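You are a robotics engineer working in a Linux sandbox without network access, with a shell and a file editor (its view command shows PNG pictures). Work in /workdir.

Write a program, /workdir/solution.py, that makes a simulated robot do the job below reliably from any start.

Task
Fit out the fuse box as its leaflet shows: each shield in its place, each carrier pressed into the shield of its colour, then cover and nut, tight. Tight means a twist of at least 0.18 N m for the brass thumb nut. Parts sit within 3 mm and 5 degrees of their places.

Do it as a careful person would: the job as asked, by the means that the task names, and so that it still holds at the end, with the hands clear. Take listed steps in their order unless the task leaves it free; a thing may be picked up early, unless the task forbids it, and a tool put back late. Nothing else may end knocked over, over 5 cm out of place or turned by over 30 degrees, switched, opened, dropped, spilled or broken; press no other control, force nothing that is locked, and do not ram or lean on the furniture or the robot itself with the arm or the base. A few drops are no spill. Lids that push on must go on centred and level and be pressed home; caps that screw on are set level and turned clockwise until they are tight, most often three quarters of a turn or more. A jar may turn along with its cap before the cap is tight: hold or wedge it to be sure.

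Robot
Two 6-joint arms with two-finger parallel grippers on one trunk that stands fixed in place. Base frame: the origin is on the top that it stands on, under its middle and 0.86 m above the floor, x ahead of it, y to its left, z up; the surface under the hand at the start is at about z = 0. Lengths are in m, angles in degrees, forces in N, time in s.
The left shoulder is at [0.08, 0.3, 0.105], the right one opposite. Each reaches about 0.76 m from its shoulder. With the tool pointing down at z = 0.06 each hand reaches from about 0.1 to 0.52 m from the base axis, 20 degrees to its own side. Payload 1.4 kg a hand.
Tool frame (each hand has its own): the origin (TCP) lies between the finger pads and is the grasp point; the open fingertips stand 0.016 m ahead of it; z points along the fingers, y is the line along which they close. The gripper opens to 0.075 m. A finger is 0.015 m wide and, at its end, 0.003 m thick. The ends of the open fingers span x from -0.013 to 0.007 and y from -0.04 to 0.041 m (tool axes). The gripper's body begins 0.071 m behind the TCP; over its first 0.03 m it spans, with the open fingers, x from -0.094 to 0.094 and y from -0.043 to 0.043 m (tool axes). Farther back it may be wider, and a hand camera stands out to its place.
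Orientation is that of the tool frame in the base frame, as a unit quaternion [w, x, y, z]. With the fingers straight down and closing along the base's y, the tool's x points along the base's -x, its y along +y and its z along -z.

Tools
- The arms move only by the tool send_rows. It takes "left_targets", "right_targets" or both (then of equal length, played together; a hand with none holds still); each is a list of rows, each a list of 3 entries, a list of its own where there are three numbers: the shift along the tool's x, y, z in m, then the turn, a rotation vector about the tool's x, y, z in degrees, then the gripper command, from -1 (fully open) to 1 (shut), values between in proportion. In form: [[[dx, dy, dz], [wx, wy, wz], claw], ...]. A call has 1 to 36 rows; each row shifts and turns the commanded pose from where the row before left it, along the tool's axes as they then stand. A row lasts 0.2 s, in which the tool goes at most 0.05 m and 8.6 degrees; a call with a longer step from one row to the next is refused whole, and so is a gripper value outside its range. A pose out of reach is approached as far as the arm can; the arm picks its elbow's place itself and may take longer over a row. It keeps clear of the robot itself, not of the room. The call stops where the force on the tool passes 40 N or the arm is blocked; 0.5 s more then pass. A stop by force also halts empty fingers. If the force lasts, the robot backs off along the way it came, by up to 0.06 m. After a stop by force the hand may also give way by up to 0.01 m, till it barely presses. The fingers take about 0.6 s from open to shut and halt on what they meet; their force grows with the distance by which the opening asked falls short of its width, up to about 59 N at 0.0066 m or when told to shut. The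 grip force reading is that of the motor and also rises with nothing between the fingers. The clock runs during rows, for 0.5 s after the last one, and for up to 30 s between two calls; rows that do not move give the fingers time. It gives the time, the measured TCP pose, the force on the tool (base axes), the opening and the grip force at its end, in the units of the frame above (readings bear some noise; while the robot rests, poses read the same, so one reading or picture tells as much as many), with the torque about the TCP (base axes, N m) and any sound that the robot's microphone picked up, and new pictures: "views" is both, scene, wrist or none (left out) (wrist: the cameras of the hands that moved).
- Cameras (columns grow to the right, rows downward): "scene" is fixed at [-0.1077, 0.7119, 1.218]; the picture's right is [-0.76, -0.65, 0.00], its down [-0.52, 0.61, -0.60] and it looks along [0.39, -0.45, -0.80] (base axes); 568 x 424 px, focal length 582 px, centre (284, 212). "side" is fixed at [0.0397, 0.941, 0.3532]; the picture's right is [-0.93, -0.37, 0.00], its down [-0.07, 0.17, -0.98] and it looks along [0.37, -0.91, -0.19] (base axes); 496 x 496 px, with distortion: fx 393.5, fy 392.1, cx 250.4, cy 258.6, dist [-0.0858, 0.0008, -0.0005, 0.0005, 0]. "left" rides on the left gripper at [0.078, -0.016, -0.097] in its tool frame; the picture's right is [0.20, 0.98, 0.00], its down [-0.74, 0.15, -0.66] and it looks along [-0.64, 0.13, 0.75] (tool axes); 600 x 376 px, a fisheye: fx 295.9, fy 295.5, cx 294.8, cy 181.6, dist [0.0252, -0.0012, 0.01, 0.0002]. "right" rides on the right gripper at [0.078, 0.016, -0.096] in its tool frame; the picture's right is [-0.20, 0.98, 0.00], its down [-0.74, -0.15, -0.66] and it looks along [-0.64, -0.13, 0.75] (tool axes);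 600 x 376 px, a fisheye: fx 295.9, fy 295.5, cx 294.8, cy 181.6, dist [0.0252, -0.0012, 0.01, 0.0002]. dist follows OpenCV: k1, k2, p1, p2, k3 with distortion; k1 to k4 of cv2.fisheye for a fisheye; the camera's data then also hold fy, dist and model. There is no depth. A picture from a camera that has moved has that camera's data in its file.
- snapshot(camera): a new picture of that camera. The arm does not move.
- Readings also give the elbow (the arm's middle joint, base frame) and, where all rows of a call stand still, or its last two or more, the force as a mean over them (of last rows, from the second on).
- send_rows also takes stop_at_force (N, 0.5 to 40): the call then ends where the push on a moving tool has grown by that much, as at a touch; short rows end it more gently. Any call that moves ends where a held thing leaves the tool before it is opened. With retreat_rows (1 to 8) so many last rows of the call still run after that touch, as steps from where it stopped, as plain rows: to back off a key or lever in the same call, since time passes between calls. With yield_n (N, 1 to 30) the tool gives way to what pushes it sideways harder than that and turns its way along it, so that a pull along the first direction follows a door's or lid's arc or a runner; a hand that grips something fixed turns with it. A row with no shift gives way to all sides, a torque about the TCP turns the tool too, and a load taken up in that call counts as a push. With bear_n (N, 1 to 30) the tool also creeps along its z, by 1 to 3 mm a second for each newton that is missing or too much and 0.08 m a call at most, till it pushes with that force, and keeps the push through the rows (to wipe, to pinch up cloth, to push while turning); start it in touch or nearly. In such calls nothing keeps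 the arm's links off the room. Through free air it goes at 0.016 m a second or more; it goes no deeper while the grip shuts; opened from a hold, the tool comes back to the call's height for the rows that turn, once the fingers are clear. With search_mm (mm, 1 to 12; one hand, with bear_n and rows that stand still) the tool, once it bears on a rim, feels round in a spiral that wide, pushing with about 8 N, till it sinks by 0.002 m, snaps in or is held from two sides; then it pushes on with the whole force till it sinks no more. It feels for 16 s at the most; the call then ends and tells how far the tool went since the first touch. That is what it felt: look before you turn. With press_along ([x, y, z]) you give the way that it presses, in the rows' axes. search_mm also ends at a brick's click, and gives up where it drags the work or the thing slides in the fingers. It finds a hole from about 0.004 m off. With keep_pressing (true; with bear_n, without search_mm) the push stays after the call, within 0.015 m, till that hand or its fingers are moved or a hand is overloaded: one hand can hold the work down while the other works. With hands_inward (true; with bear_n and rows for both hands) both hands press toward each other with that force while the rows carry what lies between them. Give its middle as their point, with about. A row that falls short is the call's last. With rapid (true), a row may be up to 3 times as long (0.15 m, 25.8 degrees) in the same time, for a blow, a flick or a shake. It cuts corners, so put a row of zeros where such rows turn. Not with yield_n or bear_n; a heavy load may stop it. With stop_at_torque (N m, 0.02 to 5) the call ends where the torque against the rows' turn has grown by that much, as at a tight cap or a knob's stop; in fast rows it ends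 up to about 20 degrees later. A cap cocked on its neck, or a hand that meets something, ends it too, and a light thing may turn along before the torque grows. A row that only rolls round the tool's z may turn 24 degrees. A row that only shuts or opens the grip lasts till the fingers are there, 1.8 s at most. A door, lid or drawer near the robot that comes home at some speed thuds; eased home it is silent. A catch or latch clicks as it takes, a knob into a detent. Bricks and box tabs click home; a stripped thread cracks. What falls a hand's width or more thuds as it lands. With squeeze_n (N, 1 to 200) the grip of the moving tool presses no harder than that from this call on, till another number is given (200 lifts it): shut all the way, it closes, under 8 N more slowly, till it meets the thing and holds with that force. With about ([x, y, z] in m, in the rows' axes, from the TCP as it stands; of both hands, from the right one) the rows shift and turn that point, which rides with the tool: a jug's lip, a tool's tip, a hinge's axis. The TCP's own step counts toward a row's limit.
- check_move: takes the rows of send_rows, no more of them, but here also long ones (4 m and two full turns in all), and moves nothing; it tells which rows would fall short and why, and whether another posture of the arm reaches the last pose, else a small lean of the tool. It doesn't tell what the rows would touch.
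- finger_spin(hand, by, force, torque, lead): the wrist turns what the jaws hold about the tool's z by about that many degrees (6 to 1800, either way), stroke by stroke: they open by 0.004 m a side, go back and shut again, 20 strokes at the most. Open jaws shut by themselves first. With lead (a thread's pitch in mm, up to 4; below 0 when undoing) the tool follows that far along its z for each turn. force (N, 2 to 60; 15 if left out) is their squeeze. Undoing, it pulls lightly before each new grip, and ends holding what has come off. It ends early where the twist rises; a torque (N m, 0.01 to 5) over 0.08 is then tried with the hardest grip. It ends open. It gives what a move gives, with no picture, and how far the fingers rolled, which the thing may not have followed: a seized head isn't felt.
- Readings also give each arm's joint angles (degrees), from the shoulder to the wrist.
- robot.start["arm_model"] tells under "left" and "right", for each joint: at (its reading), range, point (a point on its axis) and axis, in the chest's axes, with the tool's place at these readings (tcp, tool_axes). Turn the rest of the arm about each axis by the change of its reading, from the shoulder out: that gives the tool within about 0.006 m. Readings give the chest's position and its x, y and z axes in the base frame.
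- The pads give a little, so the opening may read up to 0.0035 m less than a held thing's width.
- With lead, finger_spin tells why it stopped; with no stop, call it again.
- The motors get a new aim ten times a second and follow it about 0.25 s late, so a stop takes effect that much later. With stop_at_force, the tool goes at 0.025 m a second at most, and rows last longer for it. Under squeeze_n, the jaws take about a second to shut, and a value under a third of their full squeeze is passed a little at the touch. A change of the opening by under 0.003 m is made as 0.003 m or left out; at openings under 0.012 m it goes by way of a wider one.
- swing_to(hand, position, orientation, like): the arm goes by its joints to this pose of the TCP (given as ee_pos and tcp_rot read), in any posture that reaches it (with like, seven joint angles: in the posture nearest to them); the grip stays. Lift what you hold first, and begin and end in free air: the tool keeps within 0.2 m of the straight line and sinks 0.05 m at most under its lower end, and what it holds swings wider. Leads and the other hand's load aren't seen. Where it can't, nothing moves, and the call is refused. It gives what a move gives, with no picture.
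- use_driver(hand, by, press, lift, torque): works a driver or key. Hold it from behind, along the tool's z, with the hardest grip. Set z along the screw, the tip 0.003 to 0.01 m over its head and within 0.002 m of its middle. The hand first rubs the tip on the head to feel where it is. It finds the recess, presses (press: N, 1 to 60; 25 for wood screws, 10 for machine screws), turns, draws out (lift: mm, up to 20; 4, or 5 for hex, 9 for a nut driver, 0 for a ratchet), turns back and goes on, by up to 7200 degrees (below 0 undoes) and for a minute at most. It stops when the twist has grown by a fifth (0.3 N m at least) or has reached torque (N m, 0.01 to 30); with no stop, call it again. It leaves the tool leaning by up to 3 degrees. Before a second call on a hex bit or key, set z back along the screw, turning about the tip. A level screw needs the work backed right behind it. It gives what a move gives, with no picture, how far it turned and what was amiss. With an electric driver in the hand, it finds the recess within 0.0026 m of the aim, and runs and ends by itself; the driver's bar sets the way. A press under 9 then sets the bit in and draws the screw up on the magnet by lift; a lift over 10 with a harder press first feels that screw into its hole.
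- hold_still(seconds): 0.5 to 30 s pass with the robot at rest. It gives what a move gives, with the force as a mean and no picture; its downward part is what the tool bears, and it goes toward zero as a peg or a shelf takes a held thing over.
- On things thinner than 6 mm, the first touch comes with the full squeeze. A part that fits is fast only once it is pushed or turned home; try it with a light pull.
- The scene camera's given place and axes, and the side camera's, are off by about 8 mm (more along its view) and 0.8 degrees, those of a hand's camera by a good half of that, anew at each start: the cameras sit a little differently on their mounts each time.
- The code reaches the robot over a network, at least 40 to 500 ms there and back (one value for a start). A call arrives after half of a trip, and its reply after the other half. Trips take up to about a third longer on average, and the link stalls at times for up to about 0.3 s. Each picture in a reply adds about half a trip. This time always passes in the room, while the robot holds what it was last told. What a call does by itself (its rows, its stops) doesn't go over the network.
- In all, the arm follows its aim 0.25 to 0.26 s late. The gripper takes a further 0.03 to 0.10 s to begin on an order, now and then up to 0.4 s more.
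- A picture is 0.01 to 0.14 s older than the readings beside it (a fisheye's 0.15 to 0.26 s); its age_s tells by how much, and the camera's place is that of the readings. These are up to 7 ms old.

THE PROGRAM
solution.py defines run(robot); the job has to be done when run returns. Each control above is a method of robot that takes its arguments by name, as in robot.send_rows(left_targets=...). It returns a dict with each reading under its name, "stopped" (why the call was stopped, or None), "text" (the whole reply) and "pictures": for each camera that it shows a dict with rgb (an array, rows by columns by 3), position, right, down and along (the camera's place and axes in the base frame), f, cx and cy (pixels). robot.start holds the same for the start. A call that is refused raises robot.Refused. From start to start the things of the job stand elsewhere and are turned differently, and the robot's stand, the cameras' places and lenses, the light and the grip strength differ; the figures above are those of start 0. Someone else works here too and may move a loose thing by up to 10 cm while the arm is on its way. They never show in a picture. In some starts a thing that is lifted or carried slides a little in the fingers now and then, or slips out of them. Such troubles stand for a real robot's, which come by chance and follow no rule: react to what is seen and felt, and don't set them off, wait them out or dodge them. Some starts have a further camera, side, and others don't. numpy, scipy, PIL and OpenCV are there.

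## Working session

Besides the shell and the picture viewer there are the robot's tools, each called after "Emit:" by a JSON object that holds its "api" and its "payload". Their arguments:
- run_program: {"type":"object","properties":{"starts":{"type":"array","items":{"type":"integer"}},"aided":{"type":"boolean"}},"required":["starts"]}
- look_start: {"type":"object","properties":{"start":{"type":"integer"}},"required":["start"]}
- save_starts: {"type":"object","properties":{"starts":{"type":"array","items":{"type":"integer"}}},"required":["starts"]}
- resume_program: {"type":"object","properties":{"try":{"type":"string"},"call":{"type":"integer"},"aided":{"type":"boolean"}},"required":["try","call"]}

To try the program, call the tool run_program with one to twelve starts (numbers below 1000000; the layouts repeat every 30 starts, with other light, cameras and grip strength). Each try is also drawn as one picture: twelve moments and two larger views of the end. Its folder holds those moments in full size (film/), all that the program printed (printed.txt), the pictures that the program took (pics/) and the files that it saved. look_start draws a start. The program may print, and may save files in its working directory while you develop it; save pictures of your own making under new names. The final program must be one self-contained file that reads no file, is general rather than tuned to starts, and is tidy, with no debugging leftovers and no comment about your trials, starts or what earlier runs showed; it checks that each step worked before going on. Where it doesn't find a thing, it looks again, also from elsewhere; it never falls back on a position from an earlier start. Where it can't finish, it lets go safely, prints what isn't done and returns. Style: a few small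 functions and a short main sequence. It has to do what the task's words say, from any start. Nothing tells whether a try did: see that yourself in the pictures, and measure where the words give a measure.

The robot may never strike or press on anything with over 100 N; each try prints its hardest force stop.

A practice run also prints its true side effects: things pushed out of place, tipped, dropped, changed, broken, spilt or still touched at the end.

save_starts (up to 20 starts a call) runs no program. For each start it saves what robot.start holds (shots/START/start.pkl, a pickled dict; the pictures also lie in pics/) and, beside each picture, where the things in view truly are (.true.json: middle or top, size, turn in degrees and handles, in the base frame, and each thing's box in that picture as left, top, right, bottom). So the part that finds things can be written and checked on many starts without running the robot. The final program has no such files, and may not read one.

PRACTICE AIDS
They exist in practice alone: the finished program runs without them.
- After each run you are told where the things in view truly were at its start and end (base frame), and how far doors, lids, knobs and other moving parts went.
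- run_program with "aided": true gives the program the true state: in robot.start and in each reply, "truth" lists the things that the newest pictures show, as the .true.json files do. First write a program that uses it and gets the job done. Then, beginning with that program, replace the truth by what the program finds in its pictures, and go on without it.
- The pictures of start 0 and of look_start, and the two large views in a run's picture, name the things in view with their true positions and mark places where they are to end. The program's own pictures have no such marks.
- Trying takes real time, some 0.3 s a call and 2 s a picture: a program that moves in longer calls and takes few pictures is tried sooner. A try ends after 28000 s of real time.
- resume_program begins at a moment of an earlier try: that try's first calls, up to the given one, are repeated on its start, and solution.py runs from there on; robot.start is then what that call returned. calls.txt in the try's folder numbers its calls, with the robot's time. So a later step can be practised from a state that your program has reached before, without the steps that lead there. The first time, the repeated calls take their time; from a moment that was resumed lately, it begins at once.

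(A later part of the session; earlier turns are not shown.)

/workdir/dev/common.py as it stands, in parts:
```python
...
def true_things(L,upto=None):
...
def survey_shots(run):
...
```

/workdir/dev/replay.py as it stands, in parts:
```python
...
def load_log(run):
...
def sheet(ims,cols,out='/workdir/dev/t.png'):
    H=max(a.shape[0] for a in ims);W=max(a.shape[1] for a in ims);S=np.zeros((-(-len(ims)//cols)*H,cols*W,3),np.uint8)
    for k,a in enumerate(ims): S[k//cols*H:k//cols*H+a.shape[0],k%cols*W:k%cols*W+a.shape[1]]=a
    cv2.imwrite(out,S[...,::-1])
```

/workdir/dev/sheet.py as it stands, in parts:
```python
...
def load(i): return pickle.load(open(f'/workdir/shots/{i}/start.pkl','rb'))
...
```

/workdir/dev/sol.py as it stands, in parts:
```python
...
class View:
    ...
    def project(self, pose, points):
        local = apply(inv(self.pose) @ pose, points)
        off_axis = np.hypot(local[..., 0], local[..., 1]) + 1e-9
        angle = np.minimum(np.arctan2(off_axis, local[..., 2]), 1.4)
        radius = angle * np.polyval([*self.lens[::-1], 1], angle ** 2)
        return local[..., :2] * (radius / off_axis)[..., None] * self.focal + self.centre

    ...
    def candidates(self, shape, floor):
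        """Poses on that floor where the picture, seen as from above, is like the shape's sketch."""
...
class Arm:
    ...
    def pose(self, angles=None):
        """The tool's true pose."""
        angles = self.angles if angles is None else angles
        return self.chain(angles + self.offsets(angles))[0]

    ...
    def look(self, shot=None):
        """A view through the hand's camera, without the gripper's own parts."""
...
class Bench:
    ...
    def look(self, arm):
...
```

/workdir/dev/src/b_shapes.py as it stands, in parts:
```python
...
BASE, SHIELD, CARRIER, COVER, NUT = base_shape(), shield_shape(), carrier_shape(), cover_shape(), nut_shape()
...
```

```bash
cd /workdir/dev; cat src/d_arm.py src/e_survey.py
```

```text
# ---------------------------------------------------------------- the arms

def camera_pose(picture):
    axes = np.transpose([picture["right"], picture["down"], picture["along"]])
    return shift(*1000 * np.array(picture["position"])) @ turn(*Rotation.from_matrix(axes).as_rotvec(degrees=True))


class Arm:
    """One arm. Its methods take and give true poses, which the calibration relates to the read ones."""

    def __init__(self, robot, side):
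        self.robot, self.side = robot, side
        model, chest = robot.start["arm_model"][side], np.array(robot.start["chest position"])
        joints = [k for k, (low, high) in enumerate(model["range"]) if low < high]
        self.zero, self.limits, self.axes, points = (np.array(model[key])[joints]
                                                     for key in ("at", "range", "axis", "point"))
        self.limits += (1.5, -1.5)
        self.limits[2, 0] = 20
        self.axes /= norm(self.axes, axis=1)[:, None]
        self.points = 1000 * (points + chest)
        axes = Rotation.from_matrix(np.transpose(model["tool_axes"])).as_rotvec(degrees=True)
        self.zero_pose = shift(*1000 * (model["tcp"] + chest)) @ turn(*axes)
        self.error = np.zeros(11)       # six joint offsets, sag of shoulder and elbow, turn of the camera
        self.angles = self.zero
        self.note(robot.start)
        self.command, self.opening = self.read, OPEN
        self.mount = inv(self.read) @ camera_pose(robot.start["pictures"][side])
        self.load = None                # the thing held; self.grasp is its pose in the tool's frame

    def note(self, reply):
        position, (w, x, y, z) = reply[self.side + "_ee_pos"], reply[self.side + "_tcp_rot"]
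        self.read = shift(*1000 * np.array(position)) @ turn(*Rotation.from_quat([x, y, z, w]).as_rotvec(degrees=True))
        self.angles = self.solve(self.read, self.angles)
        self.width = 1000 * reply[self.side + "_grip_width"]
        self.force = np.array(reply[self.side + "_contact_force"])
        return reply

    def chain(self, angles):
        """The tool's pose at these joint angles, and each joint's axis and place."""
        pose, axes, points = np.eye(4), [], []
        for axis, point, angle in zip(self.axes, self.points, angles - self.zero):
            axes.append(pose[:3, :3] @ axis)
            points.append(apply(pose, point))
            pose = pose @ shift(*point) @ turn(*axis * angle) @ shift(*-point)
        return pose @ self.zero_pose, np.array(axes), np.array(points)

    def solve(self, goal, angles):
        """The joint angles for a pose, whatever their limits; nan where it is too far away."""
        for _ in range(30):
            pose, axes, points = self.chain(angles)
            gap = (between(pose, goal).reshape(2, 3) @ pose[:3, :3].T).ravel()
            if norm(gap) < 0.01:
                return angles
            change = np.hstack([np.radians(np.cross(axes, pose[:3, 3] - points)), axes]).T
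            step = np.linalg.solve(change.T @ change + 1e-3 * np.eye(6), change.T @ gap)
            angles = angles + step * min(1, 20 / abs(step).max())
        return np.full(6, np.nan)

    def allows(self, angles):
        return bool(np.all((self.limits[:, 0] < angles) & (angles < self.limits[:, 1])))

    def offsets(self, angles):
        points = self.chain(angles)[2]
        levers = norm(points[3, :2] - points[1:3, :2], axis=1) / 400
        return self.error[:6] + np.r_[0, self.error[6:8] * levers, 0, 0, 0]

    def pose(self, angles=None):
        """The tool's true pose."""
        angles = self.angles if angles is None else angles
        return self.chain(angles + self.offsets(angles))[0]

    def aim(self, goal):
        """The joint readings that put the tool truly at the goal."""
        angles = self.solve(goal, self.zero)
        return angles if np.isnan(angles[0]) else angles - self.offsets(angles - self.error[:6])

    def reaches(self, *goals):
        return all(self.allows(self.aim(goal)) for goal in goals)

    def plan(self, goals, pace):
        """The commanded pose after each row of a straight path through the goals; None if out of reach."""
        poses, angles = [self.command], self.angles
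        for goal in map(self.aim, goals):
            if not self.allows(goal):
                return None
            start = poses[-1]
            step = between(start, self.chain(goal)[0])
            count = int(max(norm(step[:3]) / pace, norm(step[3:]) / 8)) + 1
            for share in np.linspace(0, 1, count + 1)[1:]:
                poses.append(start @ twist(share * step))
                angles = self.solve(poses[-1], angles)
                if not self.allows(angles):
                    return None
            poses.append(poses[-1])
        return poses

    def send(self, poses, **options):
        claw = 1 - 2 * self.opening / OPEN
        steps = [between(a, b) for a, b in zip(poses, poses[1:])]
        rows = [[(step[:3] / 1000).tolist(), step[3:].tolist(), claw] for step in steps]
        while rows:
            reply = self.note(self.robot.send_rows(**{self.side + "_targets": rows[:36]}, **options))
            reply["stopped"] = reply["stopped"] or ("out of reach" if "out of reach" in reply["text"] else None)
            rows = [] if reply["stopped"] else rows[36:]
        self.command = self.read if reply["stopped"] or "bear_n" in options else poses[-1]
        return reply

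    def renew_command(self):
        """Rows count from the commanded pose, which is known only roughly after a touch; this sets it anew."""
        x, y, z, w = Rotation.from_matrix(self.command[:3, :3]).as_quat()
        position = (self.command[:3, 3] / 1000).tolist()
        self.note(self.robot.swing_to(hand=self.side, position=position, orientation=[w, x, y, z]))

    def move(self, *goals, pace=30, **options):
        poses = self.plan(goals, pace)
        if poses is None:
            raise Stuck(f"the {self.side} hand does not reach {np.round(goals[-1][:3, 3])}")
        return self.send(poses, **options)

    def settle(self, goal, within=0.7, pace=8):
        """Goes to the goal, then makes up for what the joints' friction left of the way."""
        self.move(goal, pace=pace)
        for _ in range(3):
            gap = between(self.pose(), goal)
            note('      gap', gap)  # DEV
            if norm((goal - self.pose())[:3, 3] * (1, 1, 0.5)) < within:
                return
            self.send([self.command] + [self.command @ twist(0.8 * gap)] * 2)

    def slide(self, *offsets, **options):
        """One row to each of the offsets, which count from the commanded pose along the table's axes."""
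        return self.send([self.command] + [shift(*offset) @ self.command for offset in offsets], **options)

    def press(self, force, rows=4, **options):
        return self.slide(*np.zeros((rows, 3)), bear_n=force, press_along=(-self.pose()[2, :3]).tolist(), **options)

    def grip(self, opening, **options):
        self.opening = opening
        return self.send([self.command] * 3, **options)

    def raised(self, pose, lean, height):
        """The pose lifted till all that hangs below is at that height, and leant outward to spare the wrist."""
        points = FINGER[:4] if self.load is None else apply(self.grasp, self.load.shape.corners())
        middle = apply(pose, points).mean(0)
        out = middle - self.points[0]
        axis = np.array([out[1], -out[0], 0]) / norm(out[:2])
        pose = shift(*middle) @ turn(*lean * axis) @ shift(*-middle) @ pose
        return shift(z=max(0, height - apply(pose, points)[:, 2].min())) @ pose

    def travel(self, goal, height=CLEAR, exact=True):
        """Goes up, across at a safe height and down to the goal, or to a leant pose there if not exact."""
        for lean in range(0, 45, 4):
            path = [self.raised(self.pose(), lean, height), self.raised(goal, lean, height)] + [goal] * exact
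            poses = self.plan(path, 35)
            if poses is not None:
                if self.send(poses)["stopped"]:
                    raise Stuck(f"the {self.side} arm was stopped on its way")
                return
        raise Stuck(f"the {self.side} hand finds no way to {np.round(goal[:3, 3])}")

    def camera(self, angles):
        return self.pose(angles) @ shift(z=TIP) @ turn(*self.error[8:]) @ shift(z=-TIP) @ self.mount

    def shot(self):
        return self.send([self.command] * 2, views="wrist")["pictures"][self.side], self.angles

    def look(self, shot=None):
        """A view through the hand's camera, without the gripper's own parts."""
        picture, angles = shot or self.shot()
        view = View(picture, self.camera(angles))
        view.free[-45:] = 0
        view.fingers = [(self.pose(angles), (FINGER + (0, self.width / 2, 0)) * (1, k, 1)) for k in (-1, 1)]
        if self.load is None:
            view.mask_fingers()
        return view

    def find_fingers(self, shots):
        """Corrects the camera's place on the hand from the fingers' outline in the mean of the pictures."""
        view = View({**shots[0][0], "rgb": np.mean([picture["rgb"] for picture, _ in shots], 0)}, self.mount)
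        fingers = fingers_shape(self.width)
        starts = [view.sweep(fingers, shift(*depth * self.mount[:3, 2]), 27, (0,)) for depth in (-10, -5, 0, 5, 10)]
        fits = [view.fit(fingers, start, (8, 8, 8, 0.4, 0.4, 0.4)) for start in starts]
        self.mount = inv(max(fits, key=lambda fit: fit.score).pose) @ self.mount


# ---------------------------------------------------------------- finding the things

# Where each hand first looks from: x, y, z, yaw, tilt.
LOOKOUTS = {
    "left": [(400, 220, 130, 0, 0), (300, 190, 160, 0, 0), (225, 200, 160, -10, 0), (270, 170, 135, -90, 0),
             (300, 30, 125, -90, 10), (290, 20, 130, -20, 0), (280, 280, 135, -80, 0)],
    "right": [(330, -180, 125, 0, 0), (215, -170, 135, 20, 0), (290, -190, 120, 90, 5), (300, -90, 125, 90, 15),
              (260, 50, 130, 85, 22), (260, 20, 130, 45, 15), (250, -190, 130, 10, 0)]}
ARM_DOUBT = np.array([0.7, 1.5, 1.5, 2.5, 2.5, 2.5, 1, 1, 0.3, 0.3, 0.3])
ROUGH = (12, 12, 12, 3, 3, 6)       # how far a thing may lie from its guess, before the calibration
FINE = (5, 5, 1.5, 0.5, 0.5, 5)     # and after it

Sighting = namedtuple("Sighting", "shape colour fit")


class Thing:
    def __init__(self, shape, colour, pose):
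        self.shape, self.colour, self.pose = shape, colour, pose

    def __str__(self):
        return f"{self.colour} {NAMES[self.shape]}".strip()


def measure(view, shape, guess, doubt, span):
    """A sighting of such a thing near the guess, or None."""
    fit = view.fit(shape, guess, doubt, span, (-4, -2, 0, 2, 4))
    fit = view.fit(shape, fit.pose, doubt)
    if fit.score > 0.45 and fit.count > 0.35 * len(shape.edges):
        return Sighting(shape, view.colour(shape, fit.pose) if shape in (SHIELD, CARRIER) else "", fit)
    return None


def sightings(view, doubt, shapes=NAMES):
    """The things that a view shows; of two that claim the same spot, the better fit stays."""
    found = [seen for shape in shapes for guess in view.candidates(shape, shape.floor)
             if (seen := measure(view, shape, guess, doubt, 18 if shape in (BASE, COVER) else 4))]
    spots = [view.project(seen.fit.pose, np.array([0, 0, seen.shape.size[2]])) for seen in found]
    return [seen for seen, spot in zip(found, spots) if not any(
        other.fit.score > seen.fit.score and (norm(spot - at) < 12 or seen.shape is other.shape in (BASE, COVER))
        for other, at in zip(found, spots))]


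def gather(records):
    """Groups the sightings by thing; each record is an arm, its joint angles, the view and a sighting."""
    groups = {}
    for arm, angles, view, seen in sorted(records, key=lambda record: -record[3].fit.score):
        relative = inv(view.pose) @ seen.fit.pose
        pose = arm.camera(angles) @ relative
        near = (thing for thing in groups if thing.shape is seen.shape
                and apart(thing.pose, pose) < (70 if seen.shape in (BASE, COVER) else 30))
        thing = next(near, Thing(seen.shape, seen.colour, flat(*pose[:2, 3], seen.shape.floor, heading(pose))))
        groups.setdefault(thing, []).append((arm, tuple(angles), relative, seen))
    for thing, group in groups.items():
        colours = [seen.colour for *_, seen in group]
        thing.colour = max(colours, key=lambda colour: colours.count(colour) * (1 if colour == "white" else 2))
    return groups


def calibrate(arms, groups):
    """Solves for the arms' errors and the things' places, given that all things stand upright."""
    terms = []
    for thing, group in groups.items():
        for arm, angles, relative, seen in group:
            ray = np.r_[inv(relative)[:3, 3], 0, 0, 0]
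            spread = (inv(2 * seen.fit.firmness + 1e-4 * np.eye(6)) + np.outer(ray, ray) * 0.007 ** 2
                      + np.diag([1.2, 1.2, 1.2, 0.3, 0.3, 0.3]) ** 2)
            terms.append((thing, (arm, angles), relative, inv(np.linalg.cholesky(spread))))

    def misfits(unknowns):
        errors = unknowns[:22].reshape(2, 11)
        arms[0].error, arms[1].error = errors
        for thing, (x, y, yaw) in zip(groups, unknowns[22:].reshape(-1, 3)):
            thing.pose = flat(x, y, thing.shape.floor, yaw)
        cameras = {(arm, angles): arm.camera(np.array(angles)) for arm, angles in {term[1] for term in terms}}
        gaps = [weight @ between(thing.pose, cameras[shot] @ relative) for thing, shot, relative, weight in terms]
        return np.r_[np.ravel([gap / (1 + gap @ gap / 8) ** 0.35 for gap in gaps]), (errors / ARM_DOUBT).ravel()]

    places = np.ravel([[*thing.pose[:2, 3], heading(thing.pose)] for thing in groups])
    misfits(least_squares(misfits, np.r_[arms[0].error, arms[1].error, places], ftol=1e-3, max_nfev=15).x)


def survey(arms):
    """Looks the table over with both hands, calibrates them on what they see, and returns the things."""
    shots = []
    for arm in arms:
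        for x, y, z, yaw, tilt in LOOKOUTS[arm.side]:
            arm.travel(shift(x, y, z) @ pointing_down(yaw, tilt), exact=False)
            shots.append((arm, arm.shot()))
        arm.find_fingers([shot for taker, shot in shots if taker is arm])
    groups = gather([(arm, shot[1], view, seen) for arm, shot in shots for view in [arm.look(shot)]
                     for seen in sightings(view, ROUGH)])
    calibrate(arms, groups)
    groups = gather([(arm, shot[1], view, seen) for arm, shot in shots for view in [arm.look(shot)] for thing in groups
                     if norm(thing.pose[:3, 3] - view.pose[:3, 3]) < 320
                     and (seen := measure(view, thing.shape, thing.pose, ROUGH, 6))])
    groups = {thing: group for thing, group in groups.items() if sum(g[3].fit.score - 0.47 for g in group) > 0.25}
    calibrate(arms, groups)
    return list(groups)
```

```bash
cd /workdir/dev; cat src/f_steps.py harness.py build.sh x6.py common.py
```

```text
# ---------------------------------------------------------------- taking and setting down

Grip = namedtuple("Grip", "depth width squeeze")
GRIPS = {SHIELD: Grip(6.5, 46, 25), CARRIER: Grip(15, 44, 50), COVER: Grip(22, 59, 20), NUT: Grip(9, 25.6, 20)}
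PARKING = {"left": shift(240, 340, 320) @ pointing_down(0, 50), "right": shift(240, -250, 320) @ pointing_down(0, 50)}
HELD = (2, 0.3, 2, 0.2, 1.5, 0.2)


def holding(arm, shape, *places):
    """The tool's pose on such a thing, with the least tilt that reaches all the places; else None."""
    for tilt in range(0, 26 if shape is CARRIER else 16, 2):
        grip = (shift(z=shape.size[2] - GRIPS[shape].depth) @ pointing_down(180 * (arm.side == "right"), tilt)
                @ shift(z=-TIP))
        if all(arm.reaches(shift(z=up) @ place @ grip) for place in places for up in (0, 35)):
            return grip
    return None


def squared(grasp):
    """A thing's pose in the tool's frame once the fingers have centred and squared it."""
    pitch = np.degrees(np.arctan2(grasp[0, 2], grasp[2, 2]))
    return shift(grasp[0, 3], 0, grasp[2, 3]) @ turn(y=pitch) @ turn(z=180 * (grasp[1, 1] < 0))


class Bench:
    """The two arms and what is known of the things."""

    def __init__(self, robot):
        self.arms = self.left, self.right = Arm(robot, "left"), Arm(robot, "right")
        self.things = survey(self.arms)
        self.base = next(thing for thing in self.things if thing.shape is BASE)

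    def make_room(self, arm):
        for other in self.arms:
            if other is not arm and apart(other.pose(), PARKING[other.side]) > 15:
                other.travel(PARKING[other.side], exact=False)

    def refit(self, view, thing, doubt, span=0):
        view.blockers = [(other.shape, other.pose) for other in self.things
                         if other is not thing and apart(other.pose, thing.pose) < 170]
        guess = thing.pose if any(thing is arm.load for arm in self.arms) else level(thing.pose)
        fit = view.fit(thing.shape, guess, doubt, span, (-2, 0, 2))
        note('   ', thing, '%.2f' % fit.score, fit.count, between(thing.pose, fit.pose))  # DEV
        show(view, thing.shape, fit.pose)  # DEV
        if fit.score > 0.2:
            thing.pose = fit.pose
        return fit

    def look(self, arm):
        view = arm.look()
        if arm.load:
            arm.load.pose = arm.pose() @ squared(arm.grasp)
            self.refit(view, arm.load, HELD)
            arm.grasp = inv(arm.pose()) @ arm.load.pose
            view.mask_fingers()
        return view

    def take(self, arm, thing, place):
        depth, width, squeeze = GRIPS[thing.shape]
        grip = holding(arm, thing.shape, thing.pose, place)
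        note('take', thing, arm.side, 'tilt %.0f' % np.degrees(np.arcsin(abs(grip[0, 2]))))  # DEV
        self.make_room(arm)
        arm.opening = min(OPEN, width + 12)
        arm.travel(shift(z=depth + 15) @ level(thing.pose) @ grip)
        view = self.look(arm)
        if self.refit(view, thing, FINE, 10).score < 0.4:
            arm.travel(shift(z=70) @ thing.pose @ grip, exact=False)
            found = [seen for seen in sightings(arm.look(), FINE, [thing.shape]) if seen.colour == thing.colour]
            thing.pose = level(min(found, key=lambda seen: apart(seen.fit.pose, thing.pose)).fit.pose)
            return self.take(arm, thing, place)
        arm.settle(shift(z=depth + 3) @ level(thing.pose) @ grip, 1.5)
        self.refit(self.look(arm), thing, FINE)
        arm.settle(level(thing.pose) @ grip, 1)
        arm.grip(0, squeeze_n=squeeze)
        arm.load, arm.grasp = thing, inv(arm.pose()) @ thing.pose
        note('   width %.1f' % arm.width)  # DEV
        arm.move(shift(z=30) @ arm.pose(), pace=6)
        self.look(arm)

    def line_up(self, arm, anchor, seat, heights):
        arm.travel(level(anchor.pose) @ seat @ shift(z=heights[0]) @ inv(arm.grasp))
        for height in heights[1:]:
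            self.refit(self.look(arm), anchor, (5, 5, 5, 1, 1, 2), 10)
            note('   rel', between(anchor.pose @ seat, arm.load.pose))  # DEV
            arm.settle(anchor.pose @ seat @ shift(z=height) @ inv(arm.grasp))

    def let_go(self, arm):
        thing, arm.load = arm.load, None
        thing.pose = arm.pose() @ arm.grasp
        arm.command = arm.read
        arm.grip(min(OPEN, GRIPS[thing.shape].width + 10))
        arm.slide(*[(0, 0, up) for up in (3, 8, 16, 25, 25)])
        arm.renew_command()
        view = self.look(arm)
        self.refit(view, thing, (3, 3, 3, 3, 3, 3))
        return view

    def place_shield(self, arm, thing, x):
        seat = shift(x=x)
        self.take(arm, thing, self.base.pose @ seat)
        self.line_up(arm, self.base, seat, (22, 9, 7))
        arm.slide(*[(0, 0, -down) for down in (2, 4, 6, 8, 8)])
        note('   down', between(self.base.pose @ seat, arm.pose() @ arm.grasp), arm.force)  # DEV
        arm.press(3)
        note('   pressed', between(self.base.pose @ seat, arm.pose() @ arm.grasp), arm.force)  # DEV
        self.refit(self.let_go(arm), self.base, (5, 5, 5, 1, 1, 2))
        note('   PLACED', between(self.base.pose @ seat, thing.pose), true_rel(thing, x))  # DEV

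    def set_carrier(self, arm, thing, shield, force):
        self.take(arm, thing, level(shield.pose) @ shift(z=-9))
        self.line_up(arm, shield, np.eye(4), (30, 18, 15))
        arm.slide(*[(0, 0, -down) for down in (*range(2, 25, 2), 24)])
        note('   down', between(shield.pose, arm.pose() @ arm.grasp), arm.force, sounds(), true_rel(thing))  # DEV
        for push in force:
            arm.press(push, 8)
            note('   pressed', between(shield.pose, arm.pose() @ arm.grasp), arm.force, sounds(), true_rel(thing))  # DEV
        self.refit(self.let_go(arm), self.base, (5, 5, 5, 1, 1, 2))
        note('   PLACED', between(self.base.pose, thing.pose), true_rel(thing))  # DEV

# practice only: records every call of the robot
import pickle as _pickle, time as _time, traceback as _tb, io as _io, os as _os
np.set_printoptions(precision=1,suppress=True,linewidth=200)
class Recorder:
    def __init__(s,robot):
        s._r=robot;s.start=robot.start;s.Refused=robot.Refused;s.log=[('start',{},robot.start)];s.truth={}
    def __getattr__(s,name):
        f=getattr(s._r,name)
        def call(**k):
            r=f(**k);s.log.append((name,k,r));return r
        return call
    def save(s):
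        out=[]
        for name,k,r in s.log:
            r=dict(r)
            if name!='start': r['pictures']={c:{a:b for a,b in p.items() if a!='rgb'} for c,p in r.get('pictures',{}).items()}
            out.append((name,k,r))
        _pickle.dump(out,open('log.pkl','wb'))
def save_state(name,obj):
    class P(_pickle.Pickler):
        def persistent_id(s,o):
            if isinstance(o,Shape): return NAMES.get(o)
            if isinstance(o,Recorder): return 'robot'
            if isinstance(o,type) and o.__name__ in globals() and globals()[o.__name__] is o and o.__module__==Shape.__module__: return 'class '+o.__name__
    P(open(name+'.state','wb')).dump(obj);note('state',name,'after call',len(REC.log)-1)
def load_state(path,robot):
    class U(_pickle.Unpickler):
        def persistent_load(s,k):
            return robot if k=='robot' else globals()[k[6:]] if k.startswith('class ') else {n:S for S,n in NAMES.items()}[k]
    return U(open('/workdir/runs/'+path+'.state','rb')).load()
def note(*a):
    with open('notes.txt','a') as f: print('[%d]'%(len(REC.log)-1),*a,file=f)
_main=run
def run(robot):
    global REC
    REC=rec=Recorder(robot);t=_time.time()
    try: _main(rec)
    except Exception: _tb.print_exc()
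    finally: rec.save();print('calls',len(rec.log),'cpu',round(_time.process_time()),'real',round(_time.time()-t))
def show(view,S,T):
    if not hasattr(view,'dev'):
        view.dev=cv2.resize((255*(view.rgb.clip(0,255)/255.)**0.7).astype(np.uint8),None,fx=2,fy=2,interpolation=cv2.INTER_CUBIC)[...,::-1].copy();view.n=len(REC.log)-1
    for u in (view.outline(S,T)[1]+0.5)*2-0.5: cv2.circle(view.dev,tuple(np.rint(u*16).astype(int)),13,(0,255,0),-1,cv2.LINE_AA,4)
    cv2.imwrite('v%03d.jpg'%view.n,view.dev)
def true_rel(thing,x=0):
    for n,k,r in REC.log[::-1]:
        for t in r.get('truth',[]):
            if t['name'].endswith('base'): REC.base=flat(t['centre'][0]*1000,t['centre'][1]*1000,36,t['yaw'])@shift(y=13.4)
        if hasattr(REC,'base') and r.get('truth'): break
    else: return ''
    r=[r for n,k,r in REC.log if r.get('truth')][-1]
    c=[np.r_[between(REC.base@shift(x=x),flat(t['centre'][0]*1000,t['centre'][1]*1000,t['foot_top_z'][0]*1000,t['yaw']))[[0,1,2,5]],t['tilt']] for t in r['truth'] if t['name'].endswith(NAMES[thing.shape]) and t['name'].startswith(thing.colour)]
    return 'TRUE %s'%min(c,key=lambda v:norm(v[:2])) if c else 'TRUE unseen'
KNOWN={'stopped','text','time','pictures','truth','arm_model','chest position','chest axes'}
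def sounds():
    r=REC.log[-1][2]
    return [k+': '+str(v) for k,v in r.items() if k not in KNOWN and not k.startswith(('left_','right_')) and 'joints allow' not in k]
#!/bin/sh
# build.sh [experiment.py] : library -> dev/sol.py ; practice program -> solution.py
cd /workdir/dev
cat src/*.py | grep -v '# DEV$' > sol.py
cat src/*.py $1 harness.py > ../solution.py

def run(robot):
    b=load_state('012_start0/survey',robot)
    left=sorted([t for t in b.things if t.shape is SHIELD],key=lambda t:-t.pose[1,3]+t.pose[0,3]*0.2);sh=[]
    b.spots=[t.pose for t in left]
    for k,(colour,x) in enumerate(WAYS):
        thing=[t for t in left if t.colour==colour][0];left.remove(thing);sh.append(thing)
        b.place_shield(b.left,thing,x)
    b.shields=sh;save_state('shields',b)
    left=[t for t in b.things if t.shape is CARRIER]
    for k in (2,1,0,4,3,5):
        thing=[t for t in left if t.colour==WAYS[k][0]][0];left.remove(thing)
        b.set_carrier(b.right,thing,sh[5],[] if k<5 else [8,30])
        if k<5: b.set_carrier(b.left,thing,sh[k],[8,30])
        save_state('carrier%d'%k,b)
import sys,time,sol
from sol import *
from replay import *
np.set_printoptions(precision=1,suppress=True,linewidth=200)
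def true_things(L,upto=None):
    d={}
    for _,_,r in L[:upto]:
        for x in r.get('truth',[]):
            for S,n in NAMES.items():
                if x['name'].split()[-1]==n:
                    T=flat(x['centre'][0]*1000,x['centre'][1]*1000,S.floor,x['yaw'])@shift(y=13.5*(S is BASE))
                    d.setdefault((x['name'],round(x['centre'][0],2),round(x['centre'][1],2)),Thing(S,x['name'].split()[0] if S in(SHIELD,CARRIER) else '',T))
    return list(d.values())
def survey_shots(run):
    R=Replay(run);arms=[Arm(R,'left'),Arm(R,'right')];out=[]
    for arm in arms:
        shots=[]
        for n,k,r in R.L[1:]:
            if arm.side in r['pictures'] and n=='send_rows' and len(shots)<7:
                r=arm.note(with_rgb(r));shots.append((r['pictures'][arm.side],arm.angles))
        arm.m0=arm.mount;arm.find_fingers(shots);out+=[(arm,s) for s in shots]
    return R,arms,out
def load_state(path,robot=None):
    class U(pickle.Unpickler):
        def persistent_load(s,k):
            return robot if k=='robot' else getattr(sol,k[6:]) if k.startswith('class ') else {n:S for S,n in NAMES.items()}[k]
    return U(open('/workdir/runs/'+path+'.state','rb')).load()
def shots_of(run,b,first=29):
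    """(call, arm, picture, reply) for each picture; the arm is updated to that call"""
    for i,(n,k,r) in enumerate(load_log(run)):
        for a in b.arms:
            if i>=first and a.side+'_ee_pos' in r:
                if a.side in r['pictures']:
                    a.angles=a.zero;a.note(r);yield i,a,with_rgb(r)['pictures'][a.side],r
```

View /workdir/start0/pics/000_scene.png

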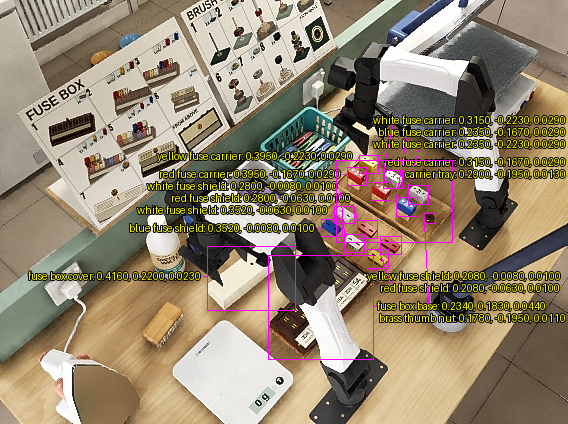

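```bash
cd /workdir; ls runs | tail -20; cat runs/014_start0/notes.txt | tail -90; nproc; tail -5 runs/014_start0/calls.txt
```

```text
003_start0
004_start0
004_start11
004_start3
005_start10
005_start3
005_start4
006_start0
006_start3
006_start7
007_start0
008_start0
009_start0
010_start0
011_start0
012_start0
013_start0
014_start0
[181]     white carrier 0.48 72 [-0.2  0.1 -0.4 -0.   0.6 -0. ]
[181]     white shield 0.87 44 [ 0.4  0.   0.   0.4 -0.3  0.2]
[181]    rel [-5.4  0.4 29.8  0.2  0.7 -0.2]
[182]       gap [-3.9 -0.3  0.7  0.2 -0.2 -0.1]
[183]       gap [-0.2  0.8 -0.8 -0.   0.1 -0.1]
[184]       gap [ 1.1 -0.1 -0.2  0.1  0.1 -0.1]
[186]     white carrier 0.47 72 [-0.3  0.1 -0.1 -0.   0.5 -0. ]
[186]     white shield 0.90 35 [ 0.7 -0.5 -0.   0.  -0.1 -0.1]
[186]    rel [ 0.3  0.6 17.8  0.   0.5 -0. ]
[187]       gap [-1.1 -0.1 -0.3 -0.1  0.   0.2]
[188]       gap [-1.   0.7 -0.3 -0.  -0.   0.1]
[189]       gap [ 0.2 -0.2  0.6  0.1  0.1  0. ]
[190]    down [-0.4 -0.4 -4.2  0.2 -0.  -0. ] [-0.1 -1.8 12.3] [] TRUE [-28.2   0.1  -4.    0.    2. ]
[191]    pressed [-0.3 -0.3 -4.1  0.2 -0.  -0. ] [ 0.2 -0.8  8.7] [] TRUE [-28.2   0.1  -4.    0.    2. ]
[192]    pressed [ -2.1  -2.5 -14.   -0.1   0.3   0.1] [-0.4 -4.3 27.4] ['heard: snap'] TRUE [-28.2   0.1  -9.    0.    2. ]
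[196]     white carrier 0.31 58 [ 0.1  1.8  2.5  0.3 -0.2 -0.4]
[196]     base 0.82 119 [-1.6 -1.3  0.3 -0.   0.1  0.1]
[196]    PLACED [-30.   -0.3 -12.1   0.4  -0.3  -0.5] TRUE [-27.2   0.1  -9.    0.    1. ]
[196] state carrier2 after call 196
[196] take yellow carrier right tilt 6
[199]     yellow carrier 0.59 72 [ 1.2 -0.4 -0.7  0.  -0.1  0.1]
[200]       gap [-0.4  0.4 -0.5  0.2  0.4 -0.4]
[201]     yellow carrier 0.60 72 [ 0.7  0.1  0.   0.  -0.   0.1]
[202]       gap [ 0.5  0.3  1.5  0.1  0.4 -0.5]
[203]    width 43.0
[205]     yellow carrier 0.54 72 [-1.6  0.1 -1.  -0.  -0.3  0. ]
[207]     yellow carrier 0.55 72 [ 0.3  0.1  0.1 -0.  -0.2  0. ]
[207]     white shield 0.89 60 [ 0.1 -0.7 -0.3 -0.3  0.1 -0.4]
[207]    rel [-0.4 -0.1 35.4  0.1  0.1  0.4]
[208]       gap [-1.1 -0.6  1.3  0.1 -0.3  0.5]
[209]       gap [-0.   0.3  0.7  0.1 -0.   0.2]
[210]     yellow carrier 0.53 72 [ 0.4  0.1  0.2 -0.  -0.2  0. ]
[210]     white shield 0.86 44 [ 0.1  0.6  0.1  0.2  0.1 -0.2]
[210]    rel [ 0.3 -0.2 18.8 -0.2 -0.2  0.3]
[211]       gap [-0.2 -0.4  0.4  0.3 -0.3  0.3]
[212]    down [ 0.2 -0.2 -9.  -0.1 -0.1  0.3] [0.2 3.1 1.4] [] TRUE [92.8  0.2 -9.  -1.   0. ]
[216]     yellow carrier 0.70 60 [ 0.3 -0.2 -0.2  0.5 -0.8 -0.1]
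[216]     base 0.73 115 [ 0.9  0.  -0.3  0.3 -0.1  0.1]
[216]    PLACED [92.4  0.6 -9.5  0.3 -1.  -0.9] TRUE [92.8  0.2 -9.  -1.   0. ]
[216] take yellow carrier left tilt 0
[219]     yellow carrier 0.61 60 [-0.6  0.4  0.8 -0.3  0.8  0.4]
[220]       gap [-1.3 -0.2  1.5 -0.1 -0.1 -0.2]
[221]     yellow carrier 0.67 60 [-0.2  0.2  0.6  0.   0.1 -0. ]
[222]       gap [-0.7  0.7  1.  -0.   0.  -0.3]
[223]       gap [-0.3 -0.2 -0.3 -0.1 -0.1 -0. ]
[224]    width 43.0
[226]     yellow carrier 0.48 72 [-0.8  0.1 -0.2 -0.   0.6 -0. ]
[228]     yellow carrier 0.53 72 [ 0.2  0.1 -0.6 -0.   0.4  0. ]
[228]     yellow shield 0.85 49 [0.2 0.4 0.1 0.6 0.1 0.1]
[228]    rel [ 2.9  1.2 30.1  0.1  0.4  0.1]
[229]       gap [ 1.5 -0.5 -0.9  0.2 -0.3  0.3]
[230]       gap [-0.1 -0.2 -0.4  0.2  0.2 -0.1]
[231]     yellow carrier 0.54 72 [-0.1  0.1  0.2 -0.  -0.1 -0. ]
[231]     yellow shield 0.88 36 [-0.8 -0.   0.1  0.1 -0.1  0.2]
[231]    rel [ 0.9  0.4 17.6  0.1 -0.2 -0.3]
[232]       gap [ 0.9 -0.7  0.1 -0.   0.  -0.1]
[233]       gap [ 0.9 -0.7 -0.  -0.   0.  -0.1]
[234]       gap [ 0.   0.2 -0.1 -0.   0.   0. ]
[235]    down [-0.  -0.5 -4.4  0.3 -0.4  0.3] [ 0.3 -3.4 17. ] [] TRUE [-60.2  -0.4  -4.    0.    2. ]
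[236]    pressed [ 0.3 -0.4 -4.   0.3 -0.4  0.2] [ 0.8 -2.4  8.1] [] TRUE [-60.2  -0.4  -4.    0.    2. ]
[237]    pressed [ -1.3  -2.5 -13.3  -0.1  -0.1   0.3] [ 0.7 -5.8 28.9] ['heard: snap'] TRUE [-60.2  -0.4  -9.    0.    2. ]
[241]     yellow carrier 0.27 60 [-2.1  1.3  1.4 -0.2 -1.5 -1.1]
[241]     base 0.82 139 [-0.8 -0.7  0.4 -0.3 -0.1 -0.2]
[241]    PLACED [-64.   -1.  -12.8  -0.   -1.7  -0.5] TRUE [-59.2  -0.4  -9.    0.    1. ]
[241] state carrier1 after call 241
[241] take red carrier right tilt 6
[244]     red carrier 0.72 72 [ 0.3 -0.2 -0.1  0.  -0.  -0.1]
[245]       gap [-0.4 -1.3  0.7  0.1  0.1 -0.2]
[246]     red carrier 0.63 72 [-0.3 -0.2  0.  -0.1 -0.1  0.2]
[247]       gap [-0.6  0.2  1.2  0.1  0.3 -0.4]
[248]    width 43.2
[250]     red carrier 0.54 72 [ 0.3  0.1 -0.4  0.  -0.6  0. ]
[252]     red carrier 0.53 72 [-0.2  0.1 -0.1 -0.   0.   0. ]
[252]     white shield 0.88 60 [ 0.4  0.3 -0.   0.1 -0.2  0.8]
[252]    rel [-2.5 -1.  30.5 -0.1  0.4 -0.8]
[253]       gap [ 0.1 -1.4 -2.1  0.3 -0.2 -0.5]
[254]       gap [-0.5 -0.6 -1.3  0.1 -0.2 -0. ]
[255]       gap [ 0.7  0.4  1.2  0.1  0.2 -0. ]
[257]     red carrier 0.57 72 [ 0.3  0.1 -0.  -0.  -0.3  0. ]
[257]     white shield 0.67 44 [ 0.3  0.1  0.5 -0.   0.1  0.2]
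[257]    rel [ 0.9 -0.6 17.2 -0.  -0.5 -0.2]
[258]       gap [-1.4 -1.  -0.9  0.2 -0.2 -0.4]
[259]       gap [ 1.4 -0.7  0.5 -0.2  0.2 -0.1]
[260]       gap [ 0.3  0.8  0.3  0.  -0.   0.2]
[262]    down [ 3.2 -1.4  6.1  0.2  0.7  0.3] [ 0.6 -0.4 27.5] [] TRUE [95.8 -0.7 11.   0.   2. ]
[266]     red carrier 0.28 72 [-0.  -0.3  0.  -1.5 -1.3 -1. ]
[266]     base 0.70 122 [0.7 0.7 0.7 0.3 0.3 0.3]
[266]    PLACED [95.8 -0.4  5.3 -1.3 -0.9 -0.7] TRUE [91.8 -0.8 -9.   0.   0. ]
[266] take red carrier left tilt 0
[269]     red carrier 0.24 72 [-0.8  1.  -0.5  1.1  0.5  1. ]
2
295 458.1 s send_rows
296 462.4 s send_rows
297 463.3 s send_rows
298 465.1 s send_rows
299 465.9 s send_rows
```

```bash
cd /workdir/runs; for d in 005_start* 006_start* 012_start0 014_start0; do echo $d $(ls -l --time-style=full-iso $d/pics | awk 'NR>1{print $7}' | sort | sed -n '1p;$p') $(tail -1 $d/printed.txt) $(ls $d/pics | wc -l); done; ls 014_start0 | grep -v '^v' ; ls -l --time-style=full-iso 006_start*/log.pkl 005_start*/log.pkl; df -h /workdir | tail -1; grep -n . 014_start0/calls.txt | sed -n '265,272p'; cat ../dev/replay.py
```

```text
005_start10 00:00:00.000000000 00:00:00.000000000 calls 39 cpu 1 real 67 38
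005_start3 00:00:00.000000000 00:00:00.000000000 calls 39 cpu 1 real 66 38
005_start4 00:00:00.000000000 00:00:00.000000000 calls 39 cpu 1 real 68 38
006_start0 00:00:00.000000000 00:00:00.000000000 calls 29 cpu 1 real 58 36
006_start3 00:00:00.000000000 00:00:00.000000000 calls 29 cpu 1 real 57 36
006_start7 00:00:00.000000000 00:00:00.000000000 calls 29 cpu 1 real 64 36
012_start0 00:00:00.000000000 00:00:00.000000000 calls 190 cpu 41 real 424 120
014_start0 00:00:00.000000000 00:00:00.000000000 calls 272 cpu 7 real 732 138
calls.txt
carrier1.state
carrier2.state
film
film.png
log.pkl
notes.txt
pics
printed.txt
shields.state
solution.py
-rw-r--r-- 1 agent agent 3003134 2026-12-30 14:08:33.947229198 +0000 005_start10/log.pkl
-rw-r--r-- 1 agent agent 3003053 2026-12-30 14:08:32.842638675 +0000 005_start3/log.pkl
-rw-r--r-- 1 agent agent 3004948 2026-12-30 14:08:34.750035680 +0000 005_start4/log.pkl
-rw-r--r-- 1 agent agent 2959585 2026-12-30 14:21:39.421681040 +0000 006_start0/log.pkl
-rw-r--r-- 1 agent agent 2959578 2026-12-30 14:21:37.866667367 +0000 006_start3/log.pkl
-rw-r--r-- 1 agent agent 2959517 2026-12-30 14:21:45.273272881 +0000 006_start7/log.pkl
/dev/vda        252G  2.2G   79G   3% /
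265:265 408.2 s send_rows
266:266 409.5 s send_rows
267:267 411.2 s send_rows
268:268 412.1 s swing_to
269:269 412.9 s send_rows
270:270 417.0 s send_rows
271:271 421.3 s send_rows
272:272 422.1 s send_rows
import pickle,cv2,os,numpy as np
class End(Exception): pass
def load_log(run):
    d=f'/workdir/runs/{run}';L=pickle.load(open(d+'/log.pkl','rb'))
    files=sorted(f for f in os.listdir(d+'/pics') if f.endswith('.png') and not f.startswith('000'))
    k=0
    for name,kw,r in L[1:]:
        for c in sorted(r['pictures']):
            assert files[k].endswith(c+'.png'),(files[k],c)
            r['pictures'][c]['file']=f'{d}/pics/{files[k]}';k+=1
    return L
def with_rgb(r):
    r=dict(r);r['pictures']={c:({**p,'rgb':cv2.imread(p['file'])[...,::-1].copy()} if 'file' in p else p) for c,p in r['pictures'].items()};return r
class Replay:
    Refused=End
    def __init__(s,run): s.L=load_log(run);s.start=s.L[0][2];s.k=0
    def __getattr__(s,name):
        def call(**k):
            s.k+=1
            if s.k>=len(s.L): raise End('log ended')
            n,kw,r=s.L[s.k]
            if n!=name or set(kw)!=set(k): raise End(f'call {s.k}: {n} {list(kw)} in the log, {name} {list(k)} now')
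            return with_rgb(r)
        return call
def draw(view,items,z=2,g=0.7):
    im=cv2.resize((255*(view.rgb.clip(0,255)/255.)**g).astype(np.uint8),None,fx=z,fy=z,interpolation=cv2.INTER_CUBIC)
    for it in items:
        S,T=it[:2];px=view.outline(S,T)[1]
        for u in (px+0.5)*z-0.5: cv2.circle(im,tuple(np.rint(u*16).astype(int)),int(5*z+3),(0,255,0),-1,cv2.LINE_AA,4)
        if len(it)>2 and len(px): cv2.putText(im,it[2],tuple((px.min(0)*z).astype(int)),0,0.45,(255,0,255),1)
    return im
def sheet(ims,cols,out='/workdir/dev/t.png'):
    H=max(a.shape[0] for a in ims);W=max(a.shape[1] for a in ims);S=np.zeros((-(-len(ims)//cols)*H,cols*W,3),np.uint8)
    for k,a in enumerate(ims): S[k//cols*H:k//cols*H+a.shape[0],k%cols*W:k%cols*W+a.shape[1]]=a
    cv2.imwrite(out,S[...,::-1])
```

```bash
cd /workdir/dev; cat > /tmp/a.py <<'E'
from common import *
L=load_log('014_start0')
for i in (190,192,262):
    print(i,{k:v for k,v in L[i][1].items() if not k.endswith('targets')});print(L[i][2]['text'][:900]);print()
import json,glob
print([t for t in L[0][2].get('truth',[]) if 'nut' in t['name'] or 'cover' in t['name']][:2])
E
cp /tmp/a.py a.py; python3 a.py; ls ../shots | head -40 | tr '\n' ' '
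```

```text
0 1 10 11 12 13 14 15 16 17 18 19 2 20 21 22 23 24 25 26 27 28 29 3 4 5 6 7 8 9 Traceback (most recent call last):
  File "/workdir/dev/a.py", line 2, in <module>
    L=load_log('014_start0')
  File "/workdir/dev/replay.py", line 9, in load_log
    assert files[k].endswith(c+'.png'),(files[k],c)
           ~~~~~~~~~~~~~~~~~^^^^^^^^^^
AssertionError: ('036_right.png', 'left')
```

```bash
cd /workdir/dev; cat > a.py <<'E'
from common import *
L=pickle.load(open('../runs/014_start0/log.pkl','rb'))
for i in (190,192,262):
    print(i,{k:v for k,v in L[i][1].items() if not k.endswith('targets')});print(L[i][2]['text'][:700]);print()
d={}
for _,_,r in L:
    for t in r.get('truth',[]):
        if 'nut' in t['name'] or 'cover' in t['name'] or 'base' in t['name']: d[t['name']]=t
for t in d.values(): print(t)
E
python3 a.py; ls ../runs/014_start0/pics | head -50 | tr '\n' ' '
```

```text
190 {}
time: 327.5
left_ee_pos: [0.2516, 0.2137, 0.0822]
left_tcp_rot: [0.01, 0.724, 0.689, 0.013]
left_contact_force: [-0.1, -1.8, 12.3]
left_moment: [-0.03, 0.1, 0.03]
left_grip_width: 0.0432
left_grip_force: 45.8
left_joint angles: [35.4, -9.6, 0.0, 123.2, 65.0, 91.2, -57.5]
left_elbow: [0.04, 0.3142, 0.3649]
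right_ee_pos: [0.2435, -0.248, 0.3195]
right_tcp_rot: [0.418, 0.006, 0.908, 0.006]
right_contact_force: [0.4, -0.3, 0.4]
right_moment: [-0.02, -0.04, -0.03]
right_grip_width: 0.0542
right_grip_force: 0.1
right_joint angles: [30.6, -32.8, 0.0, 89.0, 78.5, 112.5, 21.8]
right_elbow: [-0.046, -0.3629, 0.327]
left joints allow a turn about the tool's z of: [60.0, -190.0]
chest position: [-0.0002

192 {'bear_n': 30, 'press_along': [0.02931865333914638, -0.004278724607449369, 0.9995609581621889]}
time: 332.0
left_ee_pos: [0.2499, 0.2152, 0.0724]
left_tcp_rot: [0.006, 0.724, 0.69, 0.013]
left_contact_force: [-0.4, -4.3, 27.4]
left_mean force: [-0.27, -3.26, 22.94]
left_moment: [0.03, 0.52, 0.08]
left_grip_width: 0.0432
left_grip_force: 45.7
left_joint angles: [35.4, -9.3, 0.0, 125.3, 63.1, 91.3, -57.3]
left_elbow: [0.0411, 0.3129, 0.366]
right_ee_pos: [0.2435, -0.248, 0.3195]
right_tcp_rot: [0.418, 0.006, 0.908, 0.005]
right_contact_force: [0.3, -0.4, 0.3]
right_mean force: [-0.15, -0.08, -0.02]
right_moment: [0.02, -0.02, -0.02]
right_grip_width: 0.0542
right_grip_force: 0.0
right_joint angles: [30.6, -32.8, 0.0, 89.0, 78.5, 112.5, 21.8]
right_elbow: [-0.046, -0.3629, 0.327]
left joi

262 {}
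time: 448.3
left_ee_pos: [0.2399, 0.3477, 0.3167]
left_tcp_rot: [0.414, 0.004, 0.91, 0.02]
left_contact_force: [0.6, 0.3, -0.3]
left_moment: [0.04, 0.01, -0.01]
left_grip_width: 0.0541
left_grip_force: 0.1
left_joint angles: [-26.2, -34.5, 0.0, 90.3, 77.7, 72.3, -19.1]
left_elbow: [-0.0558, 0.2431, 0.323]
right_ee_pos: [0.2437, 0.0831, 0.0945]
right_tcp_rot: [0.052, -0.694, 0.716, 0.054]
right_contact_force: [0.6, -0.4, 27.5]
right_moment: [0.11, 0.36, 0.0]
right_grip_width: 0.043
right_grip_force: 46.7
right_joint angles: [65.3, 37.7, 0.0, 60.4, 74.1, 86.4, -22.6]
right_elbow: [0.1359, -0.1349, 0.3141]
right joints allow a turn about the tool's z of: [140.0, -90.0]
chest position: [-0.0002,

{'name': 'fuse box base', 'centre': [0.234, 0.183, 0.044], 'size': [0.25, 0.115, 0.088], 'yaw': -91.0, 'tilt': 0, 'foot_top_z': [0.0, 0.088]}
{'name': 'fuse box cover', 'centre': [0.416, 0.22, 0.023], 'size': [0.229, 0.059, 0.045], 'yaw': -96.0, 'tilt': 0, 'foot_top_z': [0.0, 0.045]}
{'name': 'brass thumb nut', 'centre': [0.178, -0.195, 0.011], 'size': [0.026, 0.025, 0.014], 'yaw': -90.0, 'tilt': 0, 'foot_top_z': [0.004, 0.018]}
036_right.json 036_right.png 040_left.json 040_left.png 043_left.json 043_left.png 049_left.json 049_left.png 052_left.json 052_left.png 058_left.json 058_left.png 070_left.json 070_left.png 072_left.json 072_left.png 076_left.json 076_left.png 085_left.json 085_left.png 087_left.json 087_left.png 093_left.json 093_left.png 103_left.json 103_left.png 105_left.json 105_left.png 109_left.json 109_left.png 114_left.json 114_left.png 116_left.json 116_left.png 120_left.json 120_left.png 129_left.json 129_left.png 131_left.json 131_left.png 135_left.json 135_left.png 140_left.json 140_left.png 143_left.json 143_left.png 145_left.json 145_left.png 153_left.json 153_left.png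 
```

```bash
cd /workdir/dev; cat > a.py <<'E'
from common import *
ims=[]
for run in ('012_start0','006_start3','006_start7'):
    R,arms,shots=survey_shots(run)
    tt=true_things(R.L)
    nut=[t for t in tt if t.shape is NUT]
    for arm,s in shots:
        if arm.side!='right': continue
        v=arm.look(s)
        for g in v.candidates(NUT,NUT.floor)[:1]:
            d=norm(g[:3,3]-v.pose[:3,3])
            if d>290 or g[1,3]>-100 or g[0,3]>260: continue
            u=v.project(g,np.array([0,0,8.])).astype(int)
            c=s[0]['rgb'][max(0,u[1]-28):u[1]+28,max(0,u[0]-28):u[0]+28]
            ims.append(cv2.resize(c,None,fx=4,fy=4,interpolation=cv2.INTER_CUBIC));print(run,g[:2,3],int(d))
sheet(ims[:10],5)
E
python3 a.py
```

```text
012_start0 [ 175.5 -193. ] 240
006_start7 [ 184.4 -191.5] 245
```

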